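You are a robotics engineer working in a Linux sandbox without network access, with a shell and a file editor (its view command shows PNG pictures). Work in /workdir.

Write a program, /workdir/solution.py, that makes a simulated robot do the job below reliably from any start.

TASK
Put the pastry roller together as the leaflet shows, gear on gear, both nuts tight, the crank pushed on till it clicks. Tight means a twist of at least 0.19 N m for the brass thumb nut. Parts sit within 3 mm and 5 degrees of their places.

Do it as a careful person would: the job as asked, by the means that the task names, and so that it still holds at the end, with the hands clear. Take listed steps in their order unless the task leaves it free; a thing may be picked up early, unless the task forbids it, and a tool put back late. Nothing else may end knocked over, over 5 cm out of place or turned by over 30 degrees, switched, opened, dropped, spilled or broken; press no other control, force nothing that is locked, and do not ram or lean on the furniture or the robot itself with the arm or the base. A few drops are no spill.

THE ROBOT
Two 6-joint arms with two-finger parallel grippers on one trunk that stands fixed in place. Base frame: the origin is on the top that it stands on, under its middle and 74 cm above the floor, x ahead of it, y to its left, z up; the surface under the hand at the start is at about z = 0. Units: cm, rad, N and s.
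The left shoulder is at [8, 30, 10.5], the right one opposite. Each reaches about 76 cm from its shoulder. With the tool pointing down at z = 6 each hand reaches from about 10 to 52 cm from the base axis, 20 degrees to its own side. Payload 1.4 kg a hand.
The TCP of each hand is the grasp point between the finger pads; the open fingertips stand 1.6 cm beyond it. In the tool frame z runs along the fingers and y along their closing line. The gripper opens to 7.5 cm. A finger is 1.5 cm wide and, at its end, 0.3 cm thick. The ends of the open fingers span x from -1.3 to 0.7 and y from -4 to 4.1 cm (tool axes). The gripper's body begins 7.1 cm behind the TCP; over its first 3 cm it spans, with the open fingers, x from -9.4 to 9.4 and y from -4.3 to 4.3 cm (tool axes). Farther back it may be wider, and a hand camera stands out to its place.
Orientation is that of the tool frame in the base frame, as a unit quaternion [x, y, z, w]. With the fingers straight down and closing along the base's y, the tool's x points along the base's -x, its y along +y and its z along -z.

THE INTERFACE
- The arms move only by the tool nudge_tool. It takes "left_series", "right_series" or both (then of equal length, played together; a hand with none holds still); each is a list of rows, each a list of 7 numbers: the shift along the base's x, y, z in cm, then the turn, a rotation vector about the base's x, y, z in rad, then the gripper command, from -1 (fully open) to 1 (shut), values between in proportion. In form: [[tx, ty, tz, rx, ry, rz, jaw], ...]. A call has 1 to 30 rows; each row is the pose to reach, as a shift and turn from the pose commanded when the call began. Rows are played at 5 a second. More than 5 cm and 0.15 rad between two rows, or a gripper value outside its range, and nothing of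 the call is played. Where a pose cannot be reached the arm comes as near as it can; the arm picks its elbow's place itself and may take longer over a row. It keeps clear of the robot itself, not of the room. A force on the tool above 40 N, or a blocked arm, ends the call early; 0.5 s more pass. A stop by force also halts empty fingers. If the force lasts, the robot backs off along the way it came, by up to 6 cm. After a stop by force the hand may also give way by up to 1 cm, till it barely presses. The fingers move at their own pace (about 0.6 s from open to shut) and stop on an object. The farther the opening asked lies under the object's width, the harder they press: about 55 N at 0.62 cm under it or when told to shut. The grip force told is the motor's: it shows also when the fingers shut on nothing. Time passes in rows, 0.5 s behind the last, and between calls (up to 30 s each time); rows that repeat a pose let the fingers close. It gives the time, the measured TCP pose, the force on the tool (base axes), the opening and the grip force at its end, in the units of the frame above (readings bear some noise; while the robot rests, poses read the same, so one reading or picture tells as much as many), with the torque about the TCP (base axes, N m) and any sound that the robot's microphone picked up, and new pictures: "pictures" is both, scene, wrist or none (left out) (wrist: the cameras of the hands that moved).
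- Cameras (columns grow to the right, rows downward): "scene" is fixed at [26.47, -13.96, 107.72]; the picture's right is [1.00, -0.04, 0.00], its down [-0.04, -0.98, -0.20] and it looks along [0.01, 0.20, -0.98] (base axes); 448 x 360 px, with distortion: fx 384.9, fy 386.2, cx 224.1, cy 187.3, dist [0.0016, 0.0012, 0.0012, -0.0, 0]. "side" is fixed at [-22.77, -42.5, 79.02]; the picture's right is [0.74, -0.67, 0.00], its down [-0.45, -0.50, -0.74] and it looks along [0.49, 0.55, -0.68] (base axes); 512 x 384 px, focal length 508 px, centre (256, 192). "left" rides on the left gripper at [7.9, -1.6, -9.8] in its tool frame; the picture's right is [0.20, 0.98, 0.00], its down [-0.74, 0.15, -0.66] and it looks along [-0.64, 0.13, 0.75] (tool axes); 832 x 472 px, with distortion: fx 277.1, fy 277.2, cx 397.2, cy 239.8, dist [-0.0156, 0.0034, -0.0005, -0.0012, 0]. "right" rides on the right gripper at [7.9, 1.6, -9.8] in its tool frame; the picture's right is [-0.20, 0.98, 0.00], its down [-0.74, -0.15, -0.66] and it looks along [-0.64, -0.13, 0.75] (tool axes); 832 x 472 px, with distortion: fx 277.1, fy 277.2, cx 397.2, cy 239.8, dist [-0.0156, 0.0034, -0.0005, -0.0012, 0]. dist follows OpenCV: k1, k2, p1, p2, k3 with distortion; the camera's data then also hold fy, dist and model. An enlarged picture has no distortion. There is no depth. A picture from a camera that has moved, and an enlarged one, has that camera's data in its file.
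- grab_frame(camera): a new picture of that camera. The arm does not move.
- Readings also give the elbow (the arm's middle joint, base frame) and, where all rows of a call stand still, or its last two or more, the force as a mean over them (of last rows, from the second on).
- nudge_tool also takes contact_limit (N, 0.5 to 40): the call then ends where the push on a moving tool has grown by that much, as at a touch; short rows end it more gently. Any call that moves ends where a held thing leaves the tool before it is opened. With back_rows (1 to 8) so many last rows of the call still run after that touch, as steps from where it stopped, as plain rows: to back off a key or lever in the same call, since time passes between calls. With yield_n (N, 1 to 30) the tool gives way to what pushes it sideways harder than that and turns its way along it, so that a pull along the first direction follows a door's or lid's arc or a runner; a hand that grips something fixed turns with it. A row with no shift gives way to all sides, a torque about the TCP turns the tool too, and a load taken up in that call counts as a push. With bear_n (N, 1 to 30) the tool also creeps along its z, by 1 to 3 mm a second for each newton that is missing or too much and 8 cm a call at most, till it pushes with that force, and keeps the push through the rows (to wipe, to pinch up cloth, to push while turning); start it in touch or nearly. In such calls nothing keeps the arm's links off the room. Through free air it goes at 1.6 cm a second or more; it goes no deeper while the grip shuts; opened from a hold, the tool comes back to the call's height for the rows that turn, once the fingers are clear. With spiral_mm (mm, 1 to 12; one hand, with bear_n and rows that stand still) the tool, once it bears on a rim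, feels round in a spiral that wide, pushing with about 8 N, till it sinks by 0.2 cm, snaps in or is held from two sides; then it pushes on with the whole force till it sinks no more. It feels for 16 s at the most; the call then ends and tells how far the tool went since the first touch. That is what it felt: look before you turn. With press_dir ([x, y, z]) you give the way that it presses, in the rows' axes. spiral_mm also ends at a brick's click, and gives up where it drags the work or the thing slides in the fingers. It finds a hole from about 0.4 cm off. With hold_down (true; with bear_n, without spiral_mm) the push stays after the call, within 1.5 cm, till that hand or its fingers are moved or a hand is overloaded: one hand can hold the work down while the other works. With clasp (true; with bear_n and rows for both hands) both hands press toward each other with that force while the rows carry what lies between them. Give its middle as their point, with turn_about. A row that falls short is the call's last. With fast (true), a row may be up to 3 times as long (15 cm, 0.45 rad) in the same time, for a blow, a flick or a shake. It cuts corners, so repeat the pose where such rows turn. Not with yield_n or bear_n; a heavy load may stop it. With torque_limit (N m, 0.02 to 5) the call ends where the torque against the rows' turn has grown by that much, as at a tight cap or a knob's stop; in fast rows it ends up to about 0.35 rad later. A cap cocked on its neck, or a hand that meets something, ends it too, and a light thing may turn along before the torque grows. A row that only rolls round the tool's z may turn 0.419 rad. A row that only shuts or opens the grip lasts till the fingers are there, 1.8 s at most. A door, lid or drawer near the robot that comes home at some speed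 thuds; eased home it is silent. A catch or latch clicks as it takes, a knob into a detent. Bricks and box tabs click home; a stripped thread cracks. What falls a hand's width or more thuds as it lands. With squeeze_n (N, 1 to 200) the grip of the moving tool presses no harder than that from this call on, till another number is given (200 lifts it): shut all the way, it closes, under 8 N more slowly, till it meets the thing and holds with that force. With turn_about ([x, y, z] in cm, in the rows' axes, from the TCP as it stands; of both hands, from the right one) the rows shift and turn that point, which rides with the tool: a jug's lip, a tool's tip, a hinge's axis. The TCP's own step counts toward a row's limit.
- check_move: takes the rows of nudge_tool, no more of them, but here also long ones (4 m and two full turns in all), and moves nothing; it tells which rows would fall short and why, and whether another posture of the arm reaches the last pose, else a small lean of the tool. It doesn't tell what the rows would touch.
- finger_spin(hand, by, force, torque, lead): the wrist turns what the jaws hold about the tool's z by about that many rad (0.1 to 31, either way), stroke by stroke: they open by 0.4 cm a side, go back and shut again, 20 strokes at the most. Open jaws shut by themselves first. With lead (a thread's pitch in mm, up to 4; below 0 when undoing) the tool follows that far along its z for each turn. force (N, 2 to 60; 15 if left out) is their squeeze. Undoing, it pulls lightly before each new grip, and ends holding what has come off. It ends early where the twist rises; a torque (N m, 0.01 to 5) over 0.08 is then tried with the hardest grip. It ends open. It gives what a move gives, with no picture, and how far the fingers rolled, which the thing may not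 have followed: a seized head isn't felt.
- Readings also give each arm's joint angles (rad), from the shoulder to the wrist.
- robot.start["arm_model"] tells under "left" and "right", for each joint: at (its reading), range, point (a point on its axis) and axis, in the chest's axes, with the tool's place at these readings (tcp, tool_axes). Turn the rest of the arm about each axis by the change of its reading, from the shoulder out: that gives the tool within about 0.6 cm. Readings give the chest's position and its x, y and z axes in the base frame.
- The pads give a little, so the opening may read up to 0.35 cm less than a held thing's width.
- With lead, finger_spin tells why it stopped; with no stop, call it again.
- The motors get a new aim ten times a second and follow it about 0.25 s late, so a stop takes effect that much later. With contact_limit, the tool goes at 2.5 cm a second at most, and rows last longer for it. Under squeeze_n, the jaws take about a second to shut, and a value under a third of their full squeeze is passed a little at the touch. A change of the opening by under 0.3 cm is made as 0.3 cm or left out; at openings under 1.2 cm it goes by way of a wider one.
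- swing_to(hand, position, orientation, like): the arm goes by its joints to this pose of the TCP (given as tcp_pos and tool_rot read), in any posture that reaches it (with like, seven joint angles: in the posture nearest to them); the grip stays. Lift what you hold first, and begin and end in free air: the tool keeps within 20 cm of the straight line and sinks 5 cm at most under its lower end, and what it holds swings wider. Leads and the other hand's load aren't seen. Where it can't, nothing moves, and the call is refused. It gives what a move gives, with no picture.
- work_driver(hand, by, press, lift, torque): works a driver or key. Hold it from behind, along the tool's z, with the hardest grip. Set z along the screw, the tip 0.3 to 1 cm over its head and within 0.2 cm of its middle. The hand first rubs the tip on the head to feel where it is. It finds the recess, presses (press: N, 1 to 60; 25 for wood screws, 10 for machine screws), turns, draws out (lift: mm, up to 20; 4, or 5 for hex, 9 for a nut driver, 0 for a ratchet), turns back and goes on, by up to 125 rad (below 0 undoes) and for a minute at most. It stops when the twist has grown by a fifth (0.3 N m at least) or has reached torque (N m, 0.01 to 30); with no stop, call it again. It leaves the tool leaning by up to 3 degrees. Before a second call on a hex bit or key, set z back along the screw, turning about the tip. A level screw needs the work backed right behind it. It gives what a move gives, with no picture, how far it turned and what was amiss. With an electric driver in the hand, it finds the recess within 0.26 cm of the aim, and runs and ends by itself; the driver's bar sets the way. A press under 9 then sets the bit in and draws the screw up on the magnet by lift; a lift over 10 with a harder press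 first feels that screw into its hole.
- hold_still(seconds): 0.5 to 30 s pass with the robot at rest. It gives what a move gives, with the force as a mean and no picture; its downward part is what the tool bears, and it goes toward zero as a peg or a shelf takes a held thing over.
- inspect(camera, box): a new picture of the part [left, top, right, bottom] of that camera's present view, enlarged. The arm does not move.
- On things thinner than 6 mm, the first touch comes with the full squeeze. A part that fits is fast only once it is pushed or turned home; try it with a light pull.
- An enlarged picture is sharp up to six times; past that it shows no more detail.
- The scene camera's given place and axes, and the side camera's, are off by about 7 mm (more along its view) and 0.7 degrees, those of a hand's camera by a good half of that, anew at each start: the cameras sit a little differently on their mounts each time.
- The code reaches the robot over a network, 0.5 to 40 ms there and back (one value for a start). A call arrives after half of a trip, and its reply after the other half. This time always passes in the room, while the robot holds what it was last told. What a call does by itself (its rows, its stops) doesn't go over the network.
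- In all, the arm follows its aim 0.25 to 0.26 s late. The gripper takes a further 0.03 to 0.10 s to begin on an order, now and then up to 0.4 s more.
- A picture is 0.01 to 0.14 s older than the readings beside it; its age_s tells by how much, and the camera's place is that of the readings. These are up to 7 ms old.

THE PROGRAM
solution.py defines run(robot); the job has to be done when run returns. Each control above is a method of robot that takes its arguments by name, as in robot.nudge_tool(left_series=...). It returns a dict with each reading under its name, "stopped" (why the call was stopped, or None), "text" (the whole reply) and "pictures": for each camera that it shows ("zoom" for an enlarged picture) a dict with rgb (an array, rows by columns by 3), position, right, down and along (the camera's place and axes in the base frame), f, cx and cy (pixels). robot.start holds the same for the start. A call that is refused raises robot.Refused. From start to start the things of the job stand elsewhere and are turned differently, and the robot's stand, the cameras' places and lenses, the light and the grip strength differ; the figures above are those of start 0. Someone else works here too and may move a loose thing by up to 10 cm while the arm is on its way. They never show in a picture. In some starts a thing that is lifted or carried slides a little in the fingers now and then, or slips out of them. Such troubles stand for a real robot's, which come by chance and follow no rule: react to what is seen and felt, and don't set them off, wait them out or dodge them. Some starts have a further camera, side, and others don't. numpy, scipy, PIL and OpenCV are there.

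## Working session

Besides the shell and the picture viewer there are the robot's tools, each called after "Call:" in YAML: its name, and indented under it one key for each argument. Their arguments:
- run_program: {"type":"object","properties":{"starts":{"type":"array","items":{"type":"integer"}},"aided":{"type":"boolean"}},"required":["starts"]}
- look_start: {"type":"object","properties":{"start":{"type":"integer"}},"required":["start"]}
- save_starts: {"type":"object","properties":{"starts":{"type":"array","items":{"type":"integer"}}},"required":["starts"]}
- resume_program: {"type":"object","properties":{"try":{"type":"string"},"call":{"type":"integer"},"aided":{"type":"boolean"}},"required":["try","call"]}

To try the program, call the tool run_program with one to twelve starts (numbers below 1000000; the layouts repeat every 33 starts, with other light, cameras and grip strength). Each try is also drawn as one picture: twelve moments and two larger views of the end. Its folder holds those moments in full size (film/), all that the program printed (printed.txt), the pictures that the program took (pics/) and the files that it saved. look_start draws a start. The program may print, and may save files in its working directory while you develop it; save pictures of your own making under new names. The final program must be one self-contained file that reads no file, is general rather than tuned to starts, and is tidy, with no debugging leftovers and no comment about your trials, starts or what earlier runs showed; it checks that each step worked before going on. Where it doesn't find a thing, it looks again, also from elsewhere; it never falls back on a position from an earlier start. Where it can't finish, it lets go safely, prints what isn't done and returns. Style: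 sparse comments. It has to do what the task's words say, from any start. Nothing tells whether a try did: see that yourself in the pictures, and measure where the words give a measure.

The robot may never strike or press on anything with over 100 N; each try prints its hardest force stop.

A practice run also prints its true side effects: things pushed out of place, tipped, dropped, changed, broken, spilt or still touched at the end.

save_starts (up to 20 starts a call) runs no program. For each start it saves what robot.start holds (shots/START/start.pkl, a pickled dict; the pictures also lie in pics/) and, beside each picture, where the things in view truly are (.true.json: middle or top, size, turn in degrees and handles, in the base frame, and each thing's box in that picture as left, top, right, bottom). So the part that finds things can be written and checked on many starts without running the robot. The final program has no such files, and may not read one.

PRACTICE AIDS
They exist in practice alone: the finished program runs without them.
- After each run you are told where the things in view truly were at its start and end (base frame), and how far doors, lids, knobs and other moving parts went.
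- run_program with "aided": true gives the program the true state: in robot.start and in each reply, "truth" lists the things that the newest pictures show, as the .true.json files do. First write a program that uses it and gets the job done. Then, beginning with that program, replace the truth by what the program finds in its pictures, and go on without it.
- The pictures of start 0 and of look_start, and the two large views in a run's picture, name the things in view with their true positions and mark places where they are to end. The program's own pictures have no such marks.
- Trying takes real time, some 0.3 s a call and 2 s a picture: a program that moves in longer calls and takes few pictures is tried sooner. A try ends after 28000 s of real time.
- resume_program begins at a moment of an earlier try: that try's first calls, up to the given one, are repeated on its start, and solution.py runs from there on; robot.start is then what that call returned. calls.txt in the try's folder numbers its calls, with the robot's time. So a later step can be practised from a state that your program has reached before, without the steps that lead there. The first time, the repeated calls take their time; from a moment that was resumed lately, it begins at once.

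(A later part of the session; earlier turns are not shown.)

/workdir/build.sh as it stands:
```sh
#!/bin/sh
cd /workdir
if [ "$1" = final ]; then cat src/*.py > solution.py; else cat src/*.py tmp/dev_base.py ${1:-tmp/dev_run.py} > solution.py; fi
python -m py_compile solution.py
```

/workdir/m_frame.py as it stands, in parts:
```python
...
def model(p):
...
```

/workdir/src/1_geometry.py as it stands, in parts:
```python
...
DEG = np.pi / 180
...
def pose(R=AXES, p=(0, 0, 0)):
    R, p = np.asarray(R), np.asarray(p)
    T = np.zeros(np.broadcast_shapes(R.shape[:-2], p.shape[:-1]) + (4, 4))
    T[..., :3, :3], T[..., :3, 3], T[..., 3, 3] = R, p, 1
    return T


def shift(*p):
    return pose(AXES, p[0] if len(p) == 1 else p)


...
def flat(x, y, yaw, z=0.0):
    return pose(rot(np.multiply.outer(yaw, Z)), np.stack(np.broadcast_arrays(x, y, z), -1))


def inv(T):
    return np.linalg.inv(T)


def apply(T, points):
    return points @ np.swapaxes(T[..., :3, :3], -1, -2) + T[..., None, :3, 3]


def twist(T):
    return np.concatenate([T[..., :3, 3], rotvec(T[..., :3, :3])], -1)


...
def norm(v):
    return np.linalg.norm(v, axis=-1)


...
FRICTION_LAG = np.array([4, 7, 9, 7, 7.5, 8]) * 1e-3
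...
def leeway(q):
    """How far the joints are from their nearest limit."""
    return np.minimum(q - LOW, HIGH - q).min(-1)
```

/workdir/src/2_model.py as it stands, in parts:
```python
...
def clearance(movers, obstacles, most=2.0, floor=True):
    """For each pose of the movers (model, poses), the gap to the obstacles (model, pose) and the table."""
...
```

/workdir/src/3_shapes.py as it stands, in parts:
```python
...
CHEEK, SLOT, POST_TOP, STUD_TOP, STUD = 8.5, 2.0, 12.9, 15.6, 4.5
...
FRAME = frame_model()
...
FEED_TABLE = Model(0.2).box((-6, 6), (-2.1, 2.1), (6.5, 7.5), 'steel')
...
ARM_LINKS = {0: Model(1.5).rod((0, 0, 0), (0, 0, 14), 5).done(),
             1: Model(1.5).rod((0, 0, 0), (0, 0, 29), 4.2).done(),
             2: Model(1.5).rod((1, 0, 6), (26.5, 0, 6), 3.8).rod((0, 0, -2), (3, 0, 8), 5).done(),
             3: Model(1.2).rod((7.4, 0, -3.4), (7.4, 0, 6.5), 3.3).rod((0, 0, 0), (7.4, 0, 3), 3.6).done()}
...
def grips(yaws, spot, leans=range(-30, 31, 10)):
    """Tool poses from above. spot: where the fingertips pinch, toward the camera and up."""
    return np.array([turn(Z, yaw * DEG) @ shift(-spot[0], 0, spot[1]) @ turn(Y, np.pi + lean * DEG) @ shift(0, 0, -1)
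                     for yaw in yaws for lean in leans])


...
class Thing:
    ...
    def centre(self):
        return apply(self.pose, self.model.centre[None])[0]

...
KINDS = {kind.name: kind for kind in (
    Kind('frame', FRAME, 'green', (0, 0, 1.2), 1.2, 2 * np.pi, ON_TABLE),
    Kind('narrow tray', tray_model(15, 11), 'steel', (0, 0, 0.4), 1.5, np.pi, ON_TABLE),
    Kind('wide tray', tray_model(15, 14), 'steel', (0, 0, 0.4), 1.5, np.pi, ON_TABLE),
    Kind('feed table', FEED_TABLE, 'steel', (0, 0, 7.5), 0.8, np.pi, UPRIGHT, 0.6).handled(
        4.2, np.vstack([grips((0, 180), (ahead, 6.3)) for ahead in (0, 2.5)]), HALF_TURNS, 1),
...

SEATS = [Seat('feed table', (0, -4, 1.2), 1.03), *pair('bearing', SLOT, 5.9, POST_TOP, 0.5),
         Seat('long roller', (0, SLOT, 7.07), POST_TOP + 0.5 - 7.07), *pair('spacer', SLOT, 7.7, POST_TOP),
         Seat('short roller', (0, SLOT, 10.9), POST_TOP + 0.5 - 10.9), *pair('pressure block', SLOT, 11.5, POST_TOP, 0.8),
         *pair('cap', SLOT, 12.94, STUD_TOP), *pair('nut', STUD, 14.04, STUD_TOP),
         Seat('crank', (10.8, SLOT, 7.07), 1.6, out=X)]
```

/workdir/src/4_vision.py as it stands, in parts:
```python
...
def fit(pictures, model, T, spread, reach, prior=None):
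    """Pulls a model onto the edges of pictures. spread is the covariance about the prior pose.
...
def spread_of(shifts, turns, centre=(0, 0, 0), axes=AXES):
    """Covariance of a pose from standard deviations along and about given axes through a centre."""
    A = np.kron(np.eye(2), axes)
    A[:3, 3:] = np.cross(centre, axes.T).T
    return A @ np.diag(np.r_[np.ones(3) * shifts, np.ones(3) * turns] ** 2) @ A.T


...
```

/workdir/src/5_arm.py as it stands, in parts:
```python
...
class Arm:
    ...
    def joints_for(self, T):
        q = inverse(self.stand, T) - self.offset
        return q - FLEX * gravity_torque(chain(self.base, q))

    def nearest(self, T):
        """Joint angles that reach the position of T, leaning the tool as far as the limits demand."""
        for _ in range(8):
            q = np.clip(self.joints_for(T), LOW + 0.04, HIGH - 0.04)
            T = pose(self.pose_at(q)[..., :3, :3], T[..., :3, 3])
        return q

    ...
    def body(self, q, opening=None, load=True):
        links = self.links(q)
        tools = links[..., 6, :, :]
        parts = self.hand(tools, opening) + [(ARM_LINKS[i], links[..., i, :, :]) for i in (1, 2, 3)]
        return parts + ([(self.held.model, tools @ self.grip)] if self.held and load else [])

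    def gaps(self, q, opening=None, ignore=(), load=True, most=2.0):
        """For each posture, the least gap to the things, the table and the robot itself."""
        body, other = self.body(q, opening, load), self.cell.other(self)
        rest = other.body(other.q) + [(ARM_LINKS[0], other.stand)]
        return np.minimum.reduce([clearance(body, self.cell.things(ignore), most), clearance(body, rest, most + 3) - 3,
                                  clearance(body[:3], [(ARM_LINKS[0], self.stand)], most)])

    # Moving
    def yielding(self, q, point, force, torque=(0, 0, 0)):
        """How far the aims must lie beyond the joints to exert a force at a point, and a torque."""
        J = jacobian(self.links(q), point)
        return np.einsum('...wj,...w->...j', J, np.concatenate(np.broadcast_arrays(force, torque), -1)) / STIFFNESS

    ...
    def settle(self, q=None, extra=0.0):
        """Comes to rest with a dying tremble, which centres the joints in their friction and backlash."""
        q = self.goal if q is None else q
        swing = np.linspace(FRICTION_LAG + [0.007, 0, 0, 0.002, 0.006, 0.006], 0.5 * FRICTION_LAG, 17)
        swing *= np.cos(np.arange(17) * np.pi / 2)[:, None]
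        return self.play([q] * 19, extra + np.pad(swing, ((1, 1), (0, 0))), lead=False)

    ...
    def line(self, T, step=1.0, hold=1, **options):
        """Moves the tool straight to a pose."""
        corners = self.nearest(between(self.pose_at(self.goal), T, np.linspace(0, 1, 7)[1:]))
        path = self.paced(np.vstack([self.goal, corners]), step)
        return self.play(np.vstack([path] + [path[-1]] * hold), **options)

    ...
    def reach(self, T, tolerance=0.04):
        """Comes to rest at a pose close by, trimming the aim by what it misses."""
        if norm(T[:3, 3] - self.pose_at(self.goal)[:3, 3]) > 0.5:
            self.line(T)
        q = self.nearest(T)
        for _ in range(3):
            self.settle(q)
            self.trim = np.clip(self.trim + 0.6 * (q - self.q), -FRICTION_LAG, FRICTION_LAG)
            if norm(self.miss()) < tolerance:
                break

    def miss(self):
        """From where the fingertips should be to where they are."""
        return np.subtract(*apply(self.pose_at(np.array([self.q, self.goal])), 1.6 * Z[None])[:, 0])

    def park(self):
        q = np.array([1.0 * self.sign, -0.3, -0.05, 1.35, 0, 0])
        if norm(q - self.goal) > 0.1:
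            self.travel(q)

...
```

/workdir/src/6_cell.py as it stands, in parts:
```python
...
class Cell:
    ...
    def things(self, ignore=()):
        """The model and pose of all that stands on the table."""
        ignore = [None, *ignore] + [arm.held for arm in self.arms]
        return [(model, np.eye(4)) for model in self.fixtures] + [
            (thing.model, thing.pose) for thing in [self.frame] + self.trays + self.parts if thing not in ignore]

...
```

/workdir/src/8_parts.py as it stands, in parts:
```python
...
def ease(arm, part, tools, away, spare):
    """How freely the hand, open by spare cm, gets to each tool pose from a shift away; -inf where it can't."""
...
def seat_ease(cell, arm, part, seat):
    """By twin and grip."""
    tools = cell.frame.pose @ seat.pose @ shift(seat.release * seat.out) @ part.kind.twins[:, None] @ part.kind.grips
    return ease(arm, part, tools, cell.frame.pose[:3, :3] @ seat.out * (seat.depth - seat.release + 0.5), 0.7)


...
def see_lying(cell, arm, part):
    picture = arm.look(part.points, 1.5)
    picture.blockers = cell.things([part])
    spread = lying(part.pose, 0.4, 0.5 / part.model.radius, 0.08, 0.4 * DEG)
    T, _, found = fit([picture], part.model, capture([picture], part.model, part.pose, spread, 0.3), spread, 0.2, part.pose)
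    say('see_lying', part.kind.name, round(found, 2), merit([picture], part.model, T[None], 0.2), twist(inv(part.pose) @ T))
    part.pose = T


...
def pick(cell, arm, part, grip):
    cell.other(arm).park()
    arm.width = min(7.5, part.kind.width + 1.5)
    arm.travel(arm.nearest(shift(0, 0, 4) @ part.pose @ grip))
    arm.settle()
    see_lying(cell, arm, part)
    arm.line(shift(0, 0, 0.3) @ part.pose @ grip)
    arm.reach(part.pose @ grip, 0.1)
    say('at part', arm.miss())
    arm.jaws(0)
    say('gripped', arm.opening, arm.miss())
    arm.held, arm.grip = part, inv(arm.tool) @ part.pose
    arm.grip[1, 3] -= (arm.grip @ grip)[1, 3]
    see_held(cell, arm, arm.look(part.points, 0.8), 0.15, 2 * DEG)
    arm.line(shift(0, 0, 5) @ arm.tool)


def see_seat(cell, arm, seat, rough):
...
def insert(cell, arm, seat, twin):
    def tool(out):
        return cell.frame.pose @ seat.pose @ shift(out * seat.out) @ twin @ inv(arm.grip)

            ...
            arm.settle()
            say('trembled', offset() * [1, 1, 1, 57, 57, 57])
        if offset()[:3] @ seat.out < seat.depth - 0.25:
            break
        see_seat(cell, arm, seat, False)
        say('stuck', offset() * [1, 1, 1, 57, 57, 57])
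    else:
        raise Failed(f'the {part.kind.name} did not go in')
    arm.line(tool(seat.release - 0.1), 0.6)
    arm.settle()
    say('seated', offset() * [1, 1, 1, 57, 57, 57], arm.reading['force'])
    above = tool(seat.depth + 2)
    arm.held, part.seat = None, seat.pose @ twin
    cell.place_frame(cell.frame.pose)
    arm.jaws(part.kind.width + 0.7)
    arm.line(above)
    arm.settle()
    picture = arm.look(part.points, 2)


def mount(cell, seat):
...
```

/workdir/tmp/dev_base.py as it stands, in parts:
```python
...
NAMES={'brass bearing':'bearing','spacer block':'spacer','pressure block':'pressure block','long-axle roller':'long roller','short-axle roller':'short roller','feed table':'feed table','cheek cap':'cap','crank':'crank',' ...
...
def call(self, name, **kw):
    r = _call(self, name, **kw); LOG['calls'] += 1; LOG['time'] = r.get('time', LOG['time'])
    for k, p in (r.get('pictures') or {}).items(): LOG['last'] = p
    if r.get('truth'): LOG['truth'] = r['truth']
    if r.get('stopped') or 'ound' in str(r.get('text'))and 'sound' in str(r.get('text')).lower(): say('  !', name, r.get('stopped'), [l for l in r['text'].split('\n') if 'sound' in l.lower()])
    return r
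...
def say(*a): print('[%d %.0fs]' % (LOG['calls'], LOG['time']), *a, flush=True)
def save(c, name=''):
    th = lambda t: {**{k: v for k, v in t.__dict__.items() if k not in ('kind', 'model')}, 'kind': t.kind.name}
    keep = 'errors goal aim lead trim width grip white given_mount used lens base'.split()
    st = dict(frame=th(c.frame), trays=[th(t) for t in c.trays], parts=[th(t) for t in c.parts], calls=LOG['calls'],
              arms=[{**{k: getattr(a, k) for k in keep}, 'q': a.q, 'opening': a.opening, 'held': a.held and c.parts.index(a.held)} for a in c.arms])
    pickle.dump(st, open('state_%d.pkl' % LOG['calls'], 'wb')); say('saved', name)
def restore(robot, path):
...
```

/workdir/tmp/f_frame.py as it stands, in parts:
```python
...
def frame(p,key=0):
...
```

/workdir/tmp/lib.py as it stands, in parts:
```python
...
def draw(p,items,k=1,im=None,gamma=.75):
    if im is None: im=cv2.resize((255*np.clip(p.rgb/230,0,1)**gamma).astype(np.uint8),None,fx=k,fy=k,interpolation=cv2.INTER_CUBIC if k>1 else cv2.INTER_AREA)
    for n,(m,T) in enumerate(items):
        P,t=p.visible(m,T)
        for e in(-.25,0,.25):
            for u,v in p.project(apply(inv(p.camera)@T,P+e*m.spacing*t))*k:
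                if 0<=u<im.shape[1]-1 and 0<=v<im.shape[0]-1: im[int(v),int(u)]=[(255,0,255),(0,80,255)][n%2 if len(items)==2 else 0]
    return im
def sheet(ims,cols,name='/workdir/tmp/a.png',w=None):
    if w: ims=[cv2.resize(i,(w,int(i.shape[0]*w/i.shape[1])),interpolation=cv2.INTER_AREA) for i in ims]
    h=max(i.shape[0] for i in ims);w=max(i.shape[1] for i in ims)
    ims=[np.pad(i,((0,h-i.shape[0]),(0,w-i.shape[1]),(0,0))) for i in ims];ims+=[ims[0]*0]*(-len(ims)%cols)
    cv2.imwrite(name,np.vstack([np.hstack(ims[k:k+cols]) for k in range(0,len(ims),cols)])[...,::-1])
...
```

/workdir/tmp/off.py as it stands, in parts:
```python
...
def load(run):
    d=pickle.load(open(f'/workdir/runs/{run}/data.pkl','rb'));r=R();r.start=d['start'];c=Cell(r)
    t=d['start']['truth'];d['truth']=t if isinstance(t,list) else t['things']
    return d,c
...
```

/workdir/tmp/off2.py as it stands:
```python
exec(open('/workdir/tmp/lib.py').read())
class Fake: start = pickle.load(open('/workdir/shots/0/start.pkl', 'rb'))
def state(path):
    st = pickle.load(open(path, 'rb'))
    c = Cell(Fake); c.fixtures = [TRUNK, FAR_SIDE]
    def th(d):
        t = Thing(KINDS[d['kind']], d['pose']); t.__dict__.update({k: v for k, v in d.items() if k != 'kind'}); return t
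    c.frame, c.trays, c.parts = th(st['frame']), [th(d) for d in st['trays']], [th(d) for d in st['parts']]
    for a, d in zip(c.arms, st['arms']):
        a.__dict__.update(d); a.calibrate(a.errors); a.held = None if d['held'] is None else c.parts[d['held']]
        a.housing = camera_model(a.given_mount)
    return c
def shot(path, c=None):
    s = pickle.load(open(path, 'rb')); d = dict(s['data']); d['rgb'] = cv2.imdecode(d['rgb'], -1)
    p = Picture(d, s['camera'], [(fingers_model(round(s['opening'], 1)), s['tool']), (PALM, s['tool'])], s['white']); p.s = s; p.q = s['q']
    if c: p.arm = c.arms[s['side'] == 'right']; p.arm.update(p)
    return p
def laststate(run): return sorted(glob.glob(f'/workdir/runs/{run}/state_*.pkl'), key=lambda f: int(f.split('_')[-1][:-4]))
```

Call:
resume_program:
  try: "016_start0"
  call: 143

```text
start 0: the program crashed; ended at 695 s after 135 calls; force stops 0; side effects: none; picture: runs/017_start0/film.png
truly, at the start (base frame, cm): dough roller frame middle [37.4, 11.5, 7.8], turned -179.0 degrees; brass bearing middle [24.0, 43.4, 1.3], turned -90.0 degrees; brass bearing middle [30.8, 43.4, 1.3], turned -90.0 degrees; spacer block middle [24.0, 37.0, 2.3], turned -90.0 degrees; spacer block middle [30.8, 37.0, 2.3], turned -90.0 degrees; pressure block middle [24.0, 30.6, 1.1], turned -90.0 degrees; pressure block middle [30.8, 30.6, 1.1], turned -90.0 degrees; long-axle roller middle [30.3, -18.1, 2.3], turned 172.0 degrees; short-axle roller middle [23.5, -15.9, 2.3], turned 171.0 degrees; feed table middle [41.5, -14.1, 4.2], turned -98.0 degrees; cheek cap middle [41.5, 43.6, 1.0], turned -90.0 degrees; cheek cap middle [41.5, 37.8, 1.0], turned -90.0 degrees; crank middle [38.8, -26.9, 1.5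], turned -8.0 degrees; brass thumb nut middle [38.0, 31.0, 1.2], turned -90.0 degrees; brass thumb nut middle [44.5, 31.0, 1.2], turned -90.0 degrees; grey tray middle [34.5, 37.0, 0.6], turned -90.0 degrees
truly, at the end (base frame, cm): dough roller frame middle [29.5, 12.1, 7.8], turned 68.0 degrees; brass bearing middle [24.0, 43.4, 1.3], turned -90.0 degrees; brass bearing middle [30.8, 43.4, 1.3], turned -90.0 degrees; spacer block middle [24.0, 37.0, 2.3], turned -90.0 degrees; spacer block middle [30.8, 37.0, 2.3], turned -90.0 degrees; pressure block middle [24.0, 30.6, 1.1], turned -90.0 degrees; pressure block middle [30.8, 30.6, 1.1], turned -90.0 degrees; long-axle roller middle [30.3, -18.1, 2.3], turned 172.0 degrees; short-axle roller middle [23.5, -15.9, 2.3], turned 172.0 degrees; feed table middle [33.3, 10.6, 5.3], turned -112.0 degrees; cheek cap middle [41.5, 43.6, 1.0], turned -90.0 degrees; cheek cap middle [41.5, 37.8, 1.0], turned -90.0 degrees; crank middle [38.8, -26.9, 1.5], turned -8.0 degrees; brass thumb nut middle [38.0, 31.0, 1.2], turned -90.0 degrees; brass thumb nut middle [44.5, 31.0, 1.2], turned -90.0 degrees; yellow t-shirt middle [21.2, -50.0, 2.2], its own corners (two of the hem, then the upper outer ends) [[16.1, -52.3, 0.3], [21.6, -49.4, 0.2], [24.4, -56.2, 0.1], [16.8, -38.5, 0.2]], the middle of its top edge [25.7, -46.5, 0.2], 22% lying open
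6]
[227 568s] see_frame 0.6097070604719692 [-0.07  0.07 -0.04 -0.    0.   -0.  ]
[232 585s] down [ 0.   -0.09  0.09]
[234 588s] walk [ 0.  0. 12.] [-0.1   0.    0.45] [ 0.08  0.06 -0.17] [-9.6, 6.7, -23.2] 6.78
[235 589s] walk [-2.    0.13 12.  ] [-0.75  0.27  0.42] [ 0.1   0.02 -2.03] [9.7, -5.7, -9.7] 6.78
[236 591s] walk [-2.98  0.48 12.  ] [-0.4   0.37  0.43] [-0.19 -0.14 -1.1 ] [10.0, -6.7, -11.1] 6.78
[237 592s] walk [-3.49  0.96 12.  ] [-0.43  0.32  0.43] [-0.31 -0.23 -0.9 ] [11.3, -7.9, -12.0] 6.78
[238 594s] walk [-4.05  1.37 12.  ] [-0.31  0.2   0.47] [-0.39 -0.27 -0.27] [6.5, -4.9, -13.6] 6.78
[239 595s] walk [-3.21 -6.22 12.  ] [-0.36 -0.9   0.44] [-1.08  0.31  0.49] [1.8, 15.8, -21.1] 6.78
[240 597s] walk [-2.   -0.02 12.  ] [-0.96 -0.35  0.41] [-1.83  0.8  -1.48] [7.5, -4.0, -14.7] 6.78
[241 598s] walk [-3.25 -0.47 12.  ] [-0.65 -0.39  0.44] [-1.73  0.8  -0.65] [7.4, -5.4, -12.1] 6.78
[242 600s] walk [0. 0. 0.] [-0.16 -0.07 -0.05] [-0.29  0.19 -0.17] [2.8, -3.7, 0.0] 6.78
[243 601s] walk [0. 0. 0.] [ 0.02  0.02 -0.05] [-0.09 -0.05  0.17] [1.0, -0.9, 0.4] 6.78
[247 610s] see_frame 0.6006796354781307 [ 0.01  0.03 -0.05 -0.   -0.    0.  ]
[247 610s] frame [29.66 12.37] 68.06080505383122
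[247 610s] saved 
[249 618s] MOUNT feed table right 2.54 [-0.34  0.    7.24] [ 0.34  0.   -0.94] [0. 0. 0.]
[253 628s] see_lying feed table 0.45 [0.85] [-0.13 -0.14  0.03 -0.    0.01  0.05]
[255 635s] at part [-0.08 -0.   -0.04]
[256 636s] gripped 4.16 [-0.07 -0.   -0.04]
[257 636s] see_held 0.42 [-0.    0.04  0.04  0.56  0.1  -0.  ]
[261 646s] see_held 0.48 [ 0.01  0.   -0.03 -0.02  0.01 -0.2 ]
[261 646s] see_frame 0.65 [ 0.13 -0.12 -0.03  0.14  0.04  0.07]
[266 660s] see_held 0.5 [ 0.02  0.   -0.02  0.01 -0.17 -0.01]
[266 660s] see_frame 0.63 [-0.01 -0.    0.01 -0.01  0.    0.04]
[269 673s] before [-0.28 -0.06  1.22  0.1   0.49 -0.19] [ 1.29 -6.88 -3.96 -7.    0.74 -1.95]
[270 675s] after [-0.03  0.12  0.08  0.26  0.37 -0.  ]
[272 681s] seated [ 0.03  0.06  0.03  0.2  -0.13 -0.  ] [2.6, 3.5, -1.0]
[276 688s] saved 
[278 695s] saved 
Traceback (most recent call last):
  File "solution.py", line 1473, in run
    mount(c, seat); save(c)
    ~~~~~^^^^^^^^^
  File "solution.py", line 1421, in mount
    raise Failed('no hold')
<run_path>.Failed: no hold
```

```bash
cd /workdir && ls runs/017_start0 runs/017_start0/shots | tr '\n' ' ' && cat > tmp/v.py <<'EOF'
exec(open('/workdir/tmp/off2.py').read())
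run=sys.argv[1];ims=[]
for n in sys.argv[3:]:
    p=shot('/workdir/runs/%s/shots/%04d.pkl'%(run,int(n)));s=p.s
    items=[(KINDS[k].model,T) for k,T in s['things']]
    if s['held']: items.append((KINDS[s['held'][0]].model,s['tool']@s['held'][1]))
    k=int(sys.argv[2].split('x')[0])/p.size[0];im=None
    for it in items if 'n' not in sys.argv[2] else []:
        p.blockers=[o for o in items if o is not it];im=draw(p,[it],k,im)
    ims.append(draw(p,[],k,im))
sheet(ims,int(sys.argv[2].split('x')[1][0]))
EOF
python tmp/v.py 017_start0 620x2 266 276; cat > tmp/t6.py <<'EOF'
exec(open('/workdir/tmp/off2.py').read()); exec(open('/workdir/src/8_parts.py').read())
c=state(laststate('017_start0')[-1]);L,R=c.arms
seat=SEATS[1];part=[p for p in c.parts if p.kind is seat.kind][0]
print(ease(L,part,part.pose@part.kind.grips,4*Z,1.5));print(seat_ease(c,L,part,seat))
print(leeway(L.joints_for(part.pose@part.kind.grips)),L.gaps(L.joints_for(part.pose@part.kind.grips),4.2,[part]),part.pose)
EOF
python tmp/t6.py
```

```text
runs/017_start0: calls.txt film film.png pics printed.txt shots solution.py state_247.pkl state_276.pkl state_278.pkl  runs/017_start0/shots: 0147.pkl 0169.pkl 0173.pkl 0221.pkl 0227.pkl 0247.pkl 0253.pkl 0257.pkl 0261.pkl 0266.pkl 0276.pkl [-inf -inf -inf -inf -inf -inf -inf -inf -inf -inf -inf -inf -inf -inf]
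[[-inf -inf -inf -inf -inf -inf -inf 1.02 -inf -inf -inf -inf -inf -inf]
 [1.02 -inf -inf -inf -inf -inf -inf -inf -inf -inf -inf -inf -inf -inf]]
[-0.663 -0.57  -0.472 -0.37  -0.263 -0.154 -0.044  0.503  0.618  0.728  0.61   0.485  0.354  0.219] [-2.466 -2.451 -2.416 -2.361 -2.472 -2.569 -2.641 -2.458 -2.441 -2.404 -2.353 -2.47  -2.564 -2.634] [[-0.01  -1.     0.006 24.053]
 [ 1.    -0.009  0.003 43.776]
 [-0.003  0.006  1.     0.154]
 [ 0.     0.     0.     1.   ]]
```

View /workdir/tmp/a.png

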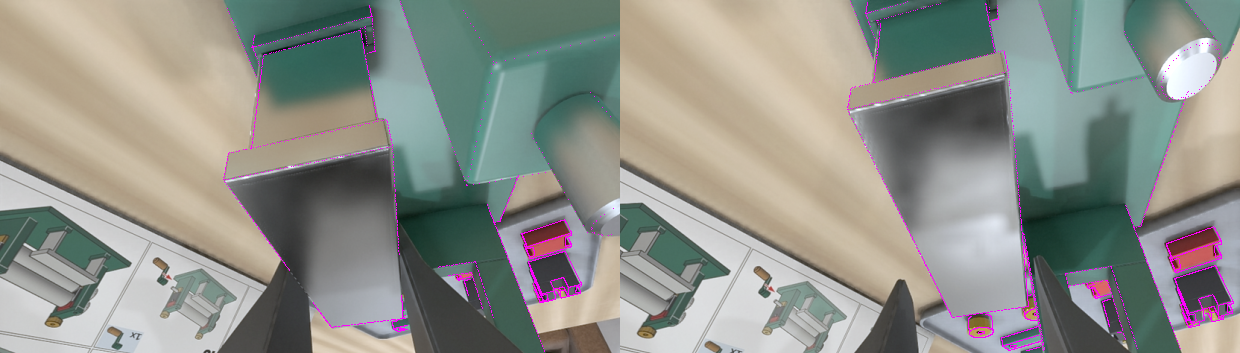

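```bash
cd /workdir && cat > tmp/t6.py <<'EOF'
exec(open('/workdir/tmp/off2.py').read()); exec(open('/workdir/src/8_parts.py').read())
c=state(laststate('017_start0')[-1]);L,R=c.arms
p=shot('/workdir/runs/017_start0/shots/0276.pkl');F=p.s['things'][0][1]
print(F)
p.blockers=[(FEED_TABLE,F@SEATS[0].pose)];F2,told,f=fit([p],FRAME,F,spread_of(.3,.5*DEG),.3);print(twist(inv(F)@F2),f,np.sqrt(np.diag(inv(told))))
p.blockers=[(FRAME,F2)]
for z in(0,.35):
    T,told,f=fit([p],FEED_TABLE,F2@SEATS[0].pose@shift(0,0,z),spread_of(.3,1*DEG),.3);print(twist(inv(F2)@T),f,np.sqrt(np.diag(inv(told))))
seat=SEATS[1];part=[p for p in c.parts if p.kind is seat.kind][0]
q=L.joints_for(part.pose@part.kind.grips[10:11]);body=L.body(q,4.2)
for m,T in c.things([part]): print(len(m.points),T[:3,3],[clearance([b],[(m,T)],floor=False).round(1)[0] for b in body]) if clearance(body,[(m,T)],floor=False)[0]<1 else 0
print(clearance(body,R.body(R.q)),clearance(body[:3],[(ARM_LINKS[0],L.stand)]),clearance(body,[]))
print(L.gaps(L.joints_for(c.frame.pose@seat.pose@shift(0,0,.5)@part.kind.grips),3.4,[part],False),leeway(L.joints_for(c.frame.pose@seat.pose@shift(0,0,7.5)@part.kind.grips)),leeway(L.joints_for(c.frame.pose@seat.pose@shift(0,0,.5)@part.kind.grips)))
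EOF
python tmp/t6.py; ls runs/017_start0/film; grep -h "MOUNT\|frame \[\|route" runs/017_start0/printed.txt
```

```text
[[ 0.372 -0.928  0.002 29.814]
 [ 0.928  0.372 -0.    12.426]
 [-0.001  0.002  1.    -0.012]
 [ 0.     0.     0.     1.   ]]
[-0.022 -0.01  -0.014  0.     0.002 -0.   ] 0.5214142251172242 [0.009 0.006 0.01  0.001 0.001 0.   ]
[-0.123 -4.003  1.054  0.007  0.023 -0.008] 0.4626416949131357 [0.025 0.017 0.018 0.002 0.003 0.001]
[-0.124 -4.001  1.058  0.007  0.023 -0.008] 0.4623711957851139 [0.024 0.016 0.018 0.002 0.003 0.001]
664 [34.093 37.67  -0.29 ] [np.float64(0.6), np.float64(2.0), np.float64(2.0), np.float64(2.0), np.float64(2.0), np.float64(2.0)]
[0.647] [0.647] [0.647]
[ 0.88   0.899  0.816  0.09  -0.393 -0.618 -0.007  0.173 -0.104 -0.132  0.556  0.846  0.334 -0.239] [-0.667 -0.597 -0.529 -0.464 -0.405 -0.354 -0.317  0.536  0.37   0.204  0.034 -0.141 -0.321 -0.51 ] [-0.665 -0.595 -0.527 -0.461 -0.401 -0.35  -0.312  0.815  0.648  0.482  0.314  0.143 -0.032 -0.212]
00_283s.png
01_316s.png
02_333s.png
03_373s.png
04_396s.png
05_441s.png
06_466s.png
07_517s.png
08_545s.png
09_605s.png
10_638s.png
11_695s.png
[143 0s] route [1, 1, 3, 3, 3, 3, 3, 7, 7, 7, 7, 7, 5, 5, 7, 7, 7, 7, 7, 7, 7, 5, 3, 3, 3, 3, 3] [29.17 12.25] 66.08130092356879
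[169 449s] frame [23.42  7.83] 167.99862142138775
[169 449s] route [7, 7, 7, 7, 7, 5, 5, 7, 7, 7, 7, 7, 7, 7, 5, 3, 3, 3, 3, 3] [30.41 12.28] 65.99862142138772
[221 550s] frame [34.96 13.1 ] 97.40835295326282
[221 550s] route [3, 3, 3, 3, 1, 3] [29.   11.91] 67.4083529532628
[247 610s] frame [29.66 12.37] 68.06080505383122
[249 618s] MOUNT feed table right 2.54 [-0.34  0.    7.24] [ 0.34  0.   -0.94] [0. 0. 0.]
```

```bash
cd /workdir && python - <<'EOF'
s=open('src/5_arm.py').read()
s=s.replace("""        return np.minimum.reduce([clearance(body, self.cell.things(ignore), most), clearance(body, rest, most + 3) - 3,
                                  clearance(body[:3], [(ARM_LINKS[0], self.stand)], most)])""",
"""        return np.minimum.reduce([clearance(body, self.cell.things(ignore), most),
                                  clearance(body, rest, most + 3, floor=False) - 3,
                                  clearance(body[:3], [(ARM_LINKS[0], self.stand)], most)])""")
s=s.replace("""        for _ in range(3):
            self.settle(q)
            self.trim = np.clip(self.trim + 0.6 * (q - self.q), -FRICTION_LAG, FRICTION_LAG)
            if norm(self.miss()) < tolerance:
                break
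""","""        for gain in (0.9, 0.6, 0.5, 0.4):
            self.settle(q)
            say('    reach', self.miss(), (q - self.q) * 1000, self.trim * 1000)
            self.trim = np.clip(self.trim + gain * (q - self.q), -0.03, 0.03)
            if norm(self.miss() * [1, 1, 0.5]) < tolerance:
                break
""")
open('src/5_arm.py','w').write(s)
s=open('src/3_shapes.py').read()
s=s.replace("5.9, POST_TOP, 0.5)","5.9, POST_TOP, 1.1)")
open('src/3_shapes.py','w').write(s)
s=open('src/8_parts.py').read()
s=s.replace("0.5 / part.model.radius, 0.08, 0.4 * DEG)","0.5 / part.model.radius, 0.15, 0.4 * DEG)")
s=s.replace("""    arm.line(tool(seat.release - 0.1), 0.6)
""","""    heights = np.linspace(0, seat.release, 8)
    gaps = arm.gaps(arm.nearest(np.array([tool(h) for h in heights])), part.kind.width + 0.7, load=False)
    release = heights[np.argmax(np.r_[gaps[:-1], 1] > 0.15)]
    say('release', release)
    arm.line(tool(release - 0.1), 0.6)
""").replace("""    arm.held, part.seat = None, seat.pose @ twin
""","""    arm.held, part.seat, arm.trim = None, seat.pose @ twin, np.zeros(6)
""").replace("""    arm.line(shift(0, 0, 5) @ arm.tool)
""","""    arm.line(shift(0, 0, 5) @ arm.tool)
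    arm.settle(); J = arm.yielding(arm.q, apply(arm.tool @ arm.grip, part.model.centre[None])[0], Z); say('weight', part.kind.weight + J @ (arm.goal - arm.q) / (J @ J), (arm.goal - arm.q) * 1000, J * 1000)
""")
open('src/8_parts.py','w').write(s)
s=open('tmp/dev_base.py').read()
s+='''
def truth(c, *names):
    t = c.call('grab_frame', camera='scene').get('truth') or []
    t = t if isinstance(t, list) else t['things']
    F = [x for x in t if 'frame' in x['name']]
    if F:
        F = flat(*F[0]['centre'][:2], F[0]['yaw'] * DEG)
        print('   TRUE', '; '.join(f"{x['name'][-9:]} {apply(inv(F), np.array([x['centre']]))[0].round(1)} {x.get('foot_top_z')} t{x.get('tilt')}" for x in t if x['name'] in NAMES and np.all(np.abs(apply(inv(F), np.array([x['centre']]))[0][:2]) < (20, 8)) and 'frame' not in x['name']))
'''
open('tmp/dev_base.py','w').write(s)
EOF
cat > tmp/x1.py <<'EOF'

def run(robot):
    c = restore(robot, '/workdir/runs/017_start0/state_278.pkl')
    try:
        truth(c)
        for seat in SEATS[1:4]:
            for a in c.arms: a.park()
            mount(c, seat); save(c)
    finally:
        for a in c.arms: a.held or a.park()
        truth(c); save(c)
EOF
./build.sh tmp/x1.py
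```

```text
(no output)
```

Call:
resume_program:
  try: "017_start0"
  call: 278
  aided: true

```text
start 0: the program crashed; ended at 874 s after 62 calls; force stops 0; side effects: none; picture: runs/018_start0/film.png
truly, at the start (base frame, cm): dough roller frame middle [37.4, 11.5, 7.8], turned -179.0 degrees; brass bearing middle [24.0, 43.4, 1.3], turned -90.0 degrees; brass bearing middle [30.8, 43.4, 1.3], turned -90.0 degrees; spacer block middle [24.0, 37.0, 2.3], turned -90.0 degrees; spacer block middle [30.8, 37.0, 2.3], turned -90.0 degrees; pressure block middle [24.0, 30.6, 1.1], turned -90.0 degrees; pressure block middle [30.8, 30.6, 1.1], turned -90.0 degrees; long-axle roller middle [30.3, -18.1, 2.3], turned 172.0 degrees; short-axle roller middle [23.5, -15.9, 2.3], turned 171.0 degrees; feed table middle [41.5, -14.1, 4.2], turned -98.0 degrees; cheek cap middle [41.5, 43.6, 1.0], turned -90.0 degrees; cheek cap middle [41.5, 37.8, 1.0], turned -90.0 degrees; crank middle [38.8, -26.9, 1.5], turned -8.0 degrees; brass thumb nut middle [38.0, 31.0, 1.2], turned -90.0 degrees; brass thumb nut middle [44.5, 31.0, 1.2], turned -90.0 degrees; grey tray middle [34.5, 37.0, 0.6], turned -90.0 degrees
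truly, at the end (base frame, cm): dough roller frame middle [29.5, 12.1, 7.8], turned 68.0 degrees; brass bearing middle [24.5, 5.0, 7.1], turned -112.0 degrees; brass bearing middle [30.8, 20.7, 7.1], turned -113.0 degrees; spacer block middle [24.0, 37.0, 2.3], turned -90.0 degrees; spacer block middle [30.8, 37.0, 2.3], turned -90.0 degrees; pressure block middle [24.0, 30.6, 1.1], turned -90.0 degrees; pressure block middle [30.8, 30.6, 1.1], turned -90.0 degrees; long-axle roller middle [30.3, -18.1, 2.3], turned 172.0 degrees; short-axle roller middle [23.5, -15.9, 2.3], turned 172.0 degrees; feed table middle [33.3, 10.6, 5.3], turned -112.0 degrees; cheek cap middle [41.5, 43.6, 1.0], turned -90.0 degrees; cheek cap middle [41.5, 37.8, 1.0], turned -90.0 degrees; crank middle [38.8, -26.9, 1.5], turned -8.0 degrees; brass thumb nut middle [38.0, 31.0, 1.2], turned -90.0 degrees; brass thumb nut middle [44.5, 31.0, 1.2], turned -90.0 degrees; yellow t-shirt middle [21.2, -50.0, 2.2], its own corners (two of the hem, then the upper outer ends) [[16.1, -52.3, 0.3], [21.6, -49.4, 0.2], [24.4, -56.2, 0.1], [16.8, -38.5, 0.2]], the middle of its top edge [25.7, -46.5, 0.2], 22% lying open
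elease 0.6285714285714287
[306 782s] seated [-0.05 -0.14  0.88 -0.44  0.05 -0.05] [-1.6, 3.0, -0.1]
[310 790s] saved 
[311 795s] MOUNT bearing left 2.42 [0.   0.92 2.08] [-0.   -0.17 -0.98] [0. 0. 0.]
[314 802s] see_lying bearing 0.65 [0.84] [ 0.01 -0.08 -0.07 -0.    0.    0.  ]
[316 808s]     reach [0.08 0.02 0.01] [ 1.14  2.8  -2.62  5.78 -0.79  0.05] [0. 0. 0. 0. 0. 0.]
[316 808s] at part [0.08 0.02 0.01]
[317 810s] gripped 2.62 [0.05 0.07 0.01]
[318 810s] see_held 0.65 [-0.02 -0.02 -0.03  0.29  0.06  0.03]
[320 816s] weight 2.163823667095284 [ -1.34 -10.77  -0.34  -6.49  -0.19  -0.43] [-0.04 -3.31 -3.13 -0.37  0.29 -0.01]
[323 824s] see_held 0.65 [-0.01  0.06  0.04  0.62  0.13 -0.12]
[323 824s] see_frame 0.47 [-0.03 -0.12 -0.07  0.01 -0.09 -0.06]
[325 830s]     reach [-0.12  0.05 -0.27] [ -1.09 -11.38   0.43  -7.04   1.3    0.64] [ 1.03  2.52 -2.36  5.2  -0.71  0.05]
[326 834s]     reach [-0.04 -0.03 -0.04] [ 1.62  1.29 -2.62  1.52  0.25 -0.59] [ 0.04 -7.71 -1.98 -1.13  0.46  0.62]
[327 839s]     reach [ 0.02  0.09 -0.04] [-1.87  2.14 -3.75  3.27 -1.42 -4.2 ] [ 1.01 -6.94 -3.55 -0.22  0.6   0.27]
[328 843s]     reach [-0.06 -0.    0.02] [ 0.38  2.21 -1.12 -0.82  0.13  2.12] [ 0.08 -5.87 -5.43  1.42 -0.1  -1.84]
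[329 843s] see_held 0.71 [-0.01  0.01  0.01 -0.02  0.09  0.  ]
[329 843s] see_frame 0.49 [ 0.01  0.07  0.04  0.06 -0.11  0.01]
[330 848s]     reach [-0.02  0.04  0.07] [-1.15  1.77  1.   -1.96  0.17 -1.11] [ 0.23 -4.99 -5.87  1.09 -0.05 -0.99]
[331 852s]     reach [ 0.01 -0.03 -0.01] [ 0.92  2.1  -2.52  3.34 -0.7   2.91] [-0.8  -3.4  -4.98 -0.68  0.1  -1.99]
[331 852s] before [-0.02 -0.02  7.24 -0.14 -0.01  0.12] [-0.25 -2.14 -6.49  1.33 -0.32 -0.24]
[332 854s] after [-0.03 -0.07  6.73 -0.14 -0.01  0.12]
[332 854s] release 0.9428571428571431
[334 861s] seated [-0.05 -0.06  1.16 -0.16  0.1   0.11] [0.8, -0.2, 1.0]
[338 869s] saved 
   TRUE s bearing [-8.5  2.   7.1] [6.2, 8.0] t0; s bearing [8.5 2.  7.1] [6.2, 8.0] t0; ure block [17.6  5.7  1.1] [0.4, 1.9] t0; eed table [ 0.  -4.1  5.3] [1.5, 9.0] t0
[340 873s] saved 
Traceback (most recent call last):
  File "solution.py", line 1488, in run
    mount(c, seat); save(c)
    ~~~~~^^^^^^^^^
  File "solution.py", line 1428, in mount
    raise Failed('no hold')
<run_path>.Failed: no hold
```

```bash
cd /workdir; head -70 runs/018_start0/printed.txt | cut -c1-150
```

```text
   TRUE ure block [17.6  5.7  1.1] [0.4, 1.9] t0; eed table [ 0.  -4.1  5.3] [1.5, 9.0] t0
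[279 0s] MOUNT bearing left 2.37 [0.   1.25 1.97] [-0.   -0.5  -0.87] [0. 0. 0.]
[282 703s] see_lying bearing 0.7 [0.82] [-0.02 -0.06 -0.05 -0.   -0.   -0.  ]
[284 709s]     reach [0.08 0.17 0.27] [-0.82  5.77  6.14 -3.15 -2.32  1.45] [-0.43 -6.32 -7.3   3.51 -1.14  0.8 ]
[285 714s]     reach [-0.04 -0.05 -0.05] [-0.15  1.63 -2.78  0.17  0.88 -3.53] [-1.17 -1.12 -1.77  0.67 -3.23  2.11]
[285 714s] at part [-0.04 -0.05 -0.05]
[286 715s] gripped 2.62 [-0.   -0.09 -0.06]
[287 715s] see_held 0.73 [-0.01 -0.12 -0.05 -0.06  0.16  0.62]
[289 721s] weight 0.8672561127814031 [ 4.87 -1.58  0.11 -5.69 -1.26  0.9 ] [-0.03 -2.55 -3.92 -6.41 -4.04 -0.03]
[292 732s] see_held 0.7 [ 0.01  0.03  0.02  0.05 -0.26  0.27]
[292 732s] see_frame 0.54 [ 0.05  0.    0.06 -0.21  0.01  0.31]
[294 738s]     reach [-0.25  0.01 -0.27] [ 2.53 -6.42 -0.56 -6.69  7.69 -0.94] [-1.26 -0.15 -3.44  0.77 -2.7  -0.  ]
[295 742s]     reach [ 0.05 -0.1  -0.03] [ 2.18 -1.51 -0.88  4.84 -3.69  1.55] [ 1.02 -5.93 -3.95 -5.25  4.22 -0.85]
[296 747s]     reach [ 0.02  0.06 -0.03] [-2.86  0.11 -0.86 -0.46  2.62 -1.24] [ 2.32 -6.83 -4.48 -2.34  2.01  0.08]
[297 751s]     reach [0.01 0.01 0.01] [-1.63  1.47 -1.14  0.73  1.22  3.45] [ 0.9  -6.78 -4.9  -2.57  3.32 -0.54]
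[298 751s] see_held 0.68 [-0.02  0.04  0.01 -0.13  0.05 -0.13]
[298 751s] see_frame 0.64 [-0.03  0.15  0.02 -0.01 -0.06 -0.04]
[299 755s]     reach [0.04 0.08 0.09] [-1.69  1.42  2.25 -2.93 -0.57 -4.25] [ 0.24 -6.19 -5.36 -2.27  3.8   0.84]
[300 760s]     reach [-0.04 -0.02  0.09] [ 1.87  1.3   2.15 -2.26 -1.13  1.15] [-1.27 -4.91 -3.34 -4.91  3.29 -2.99]
[301 764s]     reach [-0.01 -0.07  0.06] [ 0.13  1.98 -0.26  2.52  1.91  1.74] [-0.15 -4.13 -2.05 -6.27  2.61 -2.29]
[302 768s]     reach [ 0.    0.01 -0.02] [-0.88  3.4  -4.37  3.88  0.48  2.6 ] [-0.09 -3.14 -2.18 -5.01  3.57 -1.43]
[302 768s] before [ 0.01  0.    7.23 -0.09  0.18  0.16] [-0.44 -1.78 -3.93 -3.45  3.76 -0.39]
[303 770s] after [-0.06  0.03  6.76  0.18  0.05 -0.02]
[304 774s] trembled [-0.07 -0.02  6.54 -0.17 -0.06  0.22]
[304 774s] release 0.6285714285714287
[306 782s] seated [-0.05 -0.14  0.88 -0.44  0.05 -0.05] [-1.6, 3.0, -0.1]
[310 790s] saved 
[311 795s] MOUNT bearing left 2.42 [0.   0.92 2.08] [-0.   -0.17 -0.98] [0. 0. 0.]
[314 802s] see_lying bearing 0.65 [0.84] [ 0.01 -0.08 -0.07 -0.    0.    0.  ]
[316 808s]     reach [0.08 0.02 0.01] [ 1.14  2.8  -2.62  5.78 -0.79  0.05] [0. 0. 0. 0. 0. 0.]
[316 808s] at part [0.08 0.02 0.01]
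[317 810s] gripped 2.62 [0.05 0.07 0.01]
[318 810s] see_held 0.65 [-0.02 -0.02 -0.03  0.29  0.06  0.03]
[320 816s] weight 2.163823667095284 [ -1.34 -10.77  -0.34  -6.49  -0.19  -0.43] [-0.04 -3.31 -3.13 -0.37  0.29 -0.01]
[323 824s] see_held 0.65 [-0.01  0.06  0.04  0.62  0.13 -0.12]
[323 824s] see_frame 0.47 [-0.03 -0.12 -0.07  0.01 -0.09 -0.06]
[325 830s]     reach [-0.12  0.05 -0.27] [ -1.09 -11.38   0.43  -7.04   1.3    0.64] [ 1.03  2.52 -2.36  5.2  -0.71  0.05]
[326 834s]     reach [-0.04 -0.03 -0.04] [ 1.62  1.29 -2.62  1.52  0.25 -0.59] [ 0.04 -7.71 -1.98 -1.13  0.46  0.62]
[327 839s]     reach [ 0.02  0.09 -0.04] [-1.87  2.14 -3.75  3.27 -1.42 -4.2 ] [ 1.01 -6.94 -3.55 -0.22  0.6   0.27]
[328 843s]     reach [-0.06 -0.    0.02] [ 0.38  2.21 -1.12 -0.82  0.13  2.12] [ 0.08 -5.87 -5.43  1.42 -0.1  -1.84]
[329 843s] see_held 0.71 [-0.01  0.01  0.01 -0.02  0.09  0.  ]
[329 843s] see_frame 0.49 [ 0.01  0.07  0.04  0.06 -0.11  0.01]
[330 848s]     reach [-0.02  0.04  0.07] [-1.15  1.77  1.   -1.96  0.17 -1.11] [ 0.23 -4.99 -5.87  1.09 -0.05 -0.99]
[331 852s]     reach [ 0.01 -0.03 -0.01] [ 0.92  2.1  -2.52  3.34 -0.7   2.91] [-0.8  -3.4  -4.98 -0.68  0.1  -1.99]
[331 852s] before [-0.02 -0.02  7.24 -0.14 -0.01  0.12] [-0.25 -2.14 -6.49  1.33 -0.32 -0.24]
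[332 854s] after [-0.03 -0.07  6.73 -0.14 -0.01  0.12]
[332 854s] release 0.9428571428571431
[334 861s] seated [-0.05 -0.06  1.16 -0.16  0.1   0.11] [0.8, -0.2, 1.0]
[338 869s] saved 
   TRUE s bearing [-8.5  2.   7.1] [6.2, 8.0] t0; s bearing [8.5 2.  7.1] [6.2, 8.0] t0; ure block [17.6  5.7  1.1] [0.4, 1.9] t0; eed table [ 0.  -4.
[340 873s] saved 
Traceback (most recent call last):
  File "solution.py", line 1488, in run
    mount(c, seat); save(c)
    ~~~~~^^^^^^^^^
  File "solution.py", line 1428, in mount
    raise Failed('no hold')
<run_path>.Failed: no hold
```

```bash
cd /workdir && cat > tmp/t6.py <<'EOF'
exec(open('/workdir/tmp/off2.py').read()); exec(open('/workdir/src/8_parts.py').read())
print([ (round(E[0][8],2),round(E[1][8],2)) for E in [pickle.load(open(f,'rb'))[0] for f in glob.glob('/workdir/tmp/cal_*.pkl')]])
for r in('013_start0','013_start29'):
    c=state(laststate(r)[-1]);print([round(t.pose[2,3]-t.kind.rests[0][2,3],2) for t in c.trays+c.parts],[a.errors[8] for a in c.arms])
c=state(laststate('018_start0')[-1]);L,R=c.arms
seat=SEATS[3];part=[p for p in c.parts if p.kind is seat.kind][0]
for a in (R,L):
  print(ease(a,part,part.pose@part.kind.grips,4*Z,1.5));print(seat_ease(c,a,part,seat).max(0))
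a=R;print(leeway(a.joints_for(part.pose@part.kind.grips)),a.gaps(a.joints_for(part.pose@part.kind.grips),5.1,[part]))
print(leeway(a.joints_for(c.frame.pose@seat.pose@shift(0,0,6.8)@part.kind.twins[:,None]@part.kind.grips)).max(0))
EOF
python tmp/t6.py; head -c 600 runs/018_start0/calls.txt; ls -la --time-style=full-iso runs/018_start0/shots runs/017_start0/shots | awk '{print $7,$9}' | tr '\n' ' '
```

```text
[(np.float64(-0.43), np.float64(-0.09)), (np.float64(-0.64), np.float64(0.04)), (np.float64(-0.32), np.float64(0.04)), (np.float64(-0.29), np.float64(-0.24)), (np.float64(-0.46), np.float64(-0.31)), (np.float64(-0.01), np.float64(-0.01)), (np.float64(-0.35), np.float64(-0.3)), (np.float64(-0.68), np.float64(-0.23)), (np.float64(-0.57), np.float64(-0.04)), (np.float64(-0.21), np.float64(0.35)), (np.float64(-0.1), np.float64(-0.4)), (np.float64(-0.8), np.float64(0.0))]
[np.float64(-0.48), np.float64(-0.29), np.float64(-0.03), np.float64(-0.16), np.float64(-0.16), np.float64(-0.4), np.float64(-0.31), np.float64(-0.31), np.float64(-0.33), np.float64(-0.27), np.float64(-0.27), np.float64(-0.26), np.float64(-0.28), np.float64(-0.26), np.float64(-0.25), np.float64(-0.27)] [np.float64(-0.4102576979382198), np.float64(-0.31168073422615816)]
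[np.float64(-0.28), np.float64(-0.24), np.float64(0.07), np.float64(-0.15), np.float64(-0.06), np.float64(-0.33), np.float64(-0.05), np.float64(-0.36), np.float64(-0.23), np.float64(0.01), np.float64(-0.26), np.float64(-0.3), np.float64(-0.29), np.float64(-0.04), np.float64(-0.02)] [np.float64(-0.6153138986736157), np.float64(-0.20400736618541848)]
[ -inf  -inf  -inf 1.025 1.2   1.272 1.293 1.3   1.291 1.097  -inf  -inf  -inf  -inf 0.969 1.272 1.293 1.3   1.291 1.183]
[1.233  -inf  -inf  -inf  -inf  -inf  -inf  -inf  -inf  -inf 1.269  -inf  -inf  -inf  -inf  -inf  -inf  -inf  -inf  -inf]
[ -inf  -inf  -inf  -inf  -inf  -inf  -inf  -inf  -inf  -inf 1.268  -inf  -inf  -inf  -inf  -inf  -inf  -inf  -inf  -inf]
[ -inf 1.089  -inf  -inf  -inf 1.242 1.233  -inf  -inf  -inf  -inf 0.97  1.234  -inf  -inf 1.263 1.285 1.292  -inf  -inf]
[-0.208 -0.095  0.013  0.116  0.214  0.751  0.655  0.55   0.434  0.309 -0.279 -0.176 -0.078  0.014  0.099  0.72   0.647  0.562  0.464  0.356] [1.121 1.156 1.211 1.104 1.006 1.122 1.162 1.208 1.092 0.998 1.092 1.127 1.182 1.075 0.977 1.153 1.099 1.237 1.121 1.027]
[ 0.297 -1.844 -1.984 -2.111 -2.235 -2.338 -2.205 -0.826 -0.829 -0.939  0.392 -0.046 -2.008 -2.132 -2.253 -2.316 -2.18  -2.037 -0.851 -0.959]
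1 2.9 s nudge_tool
2 5.4 s nudge_tool
3 8.6 s nudge_tool
4 11.8 s nudge_tool
5 14.5 s nudge_tool
6 18.8 s nudge_tool
7 18.8 s inspect
8 23.7 s nudge_tool
9 23.7 s grab_frame
10 27.6 s nudge_tool
11 31.9 s nudge_tool
12 31.9 s grab_frame
13 37.4 s nudge_tool
14 38.5 s nudge_tool
15 42.8 s nudge_tool
16 42.8 s grab_frame
17 47.3 s nudge_tool
18 50.1 s nudge_tool
19 54.4 s nudge_tool
20 54.5 s inspect
21 59.3 s nudge_tool
22 59.3 s grab_frame
23 62.4 s nudge_tool
24 66.7 s nudge_tool
25 66.8 s grab_frame
26 71.8 s nudge_tool
27 73.3 s nudge_tool
28 77.7 s nudge_tool
29 77.7 s grab_frame
30 81.9 s    12:34:26.038242096 . 12:34:51.166243156 .. 12:28:18.584463223 0147.pkl 12:29:15.003863967 0169.pkl 12:29:28.796572552 0173.pkl 12:31:34.348725494 0221.pkl 12:31:50.985831904 0227.pkl 12:32:42.249340590 0247.pkl 12:32:58.707452562 0253.pkl 12:33:06.613488667 0257.pkl 12:33:22.957282857 0261.pkl 12:33:47.061748028 0266.pkl 12:34:26.042242096 0276.pkl       13:07:27.786325683 . 13:08:04.906327248 .. 13:03:20.335904671 0282.pkl 13:03:32.590048486 0287.pkl 13:04:01.829016460 0292.pkl 13:04:32.941046773 0298.pkl 13:05:33.471774168 0310.pkl 13:05:45.981545665 0314.pkl 13:05:55.027281995 0318.pkl 13:06:16.967692038 0323.pkl 13:06:46.707126000 0329.pkl 13:07:27.789706964 0338.pkl 
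```

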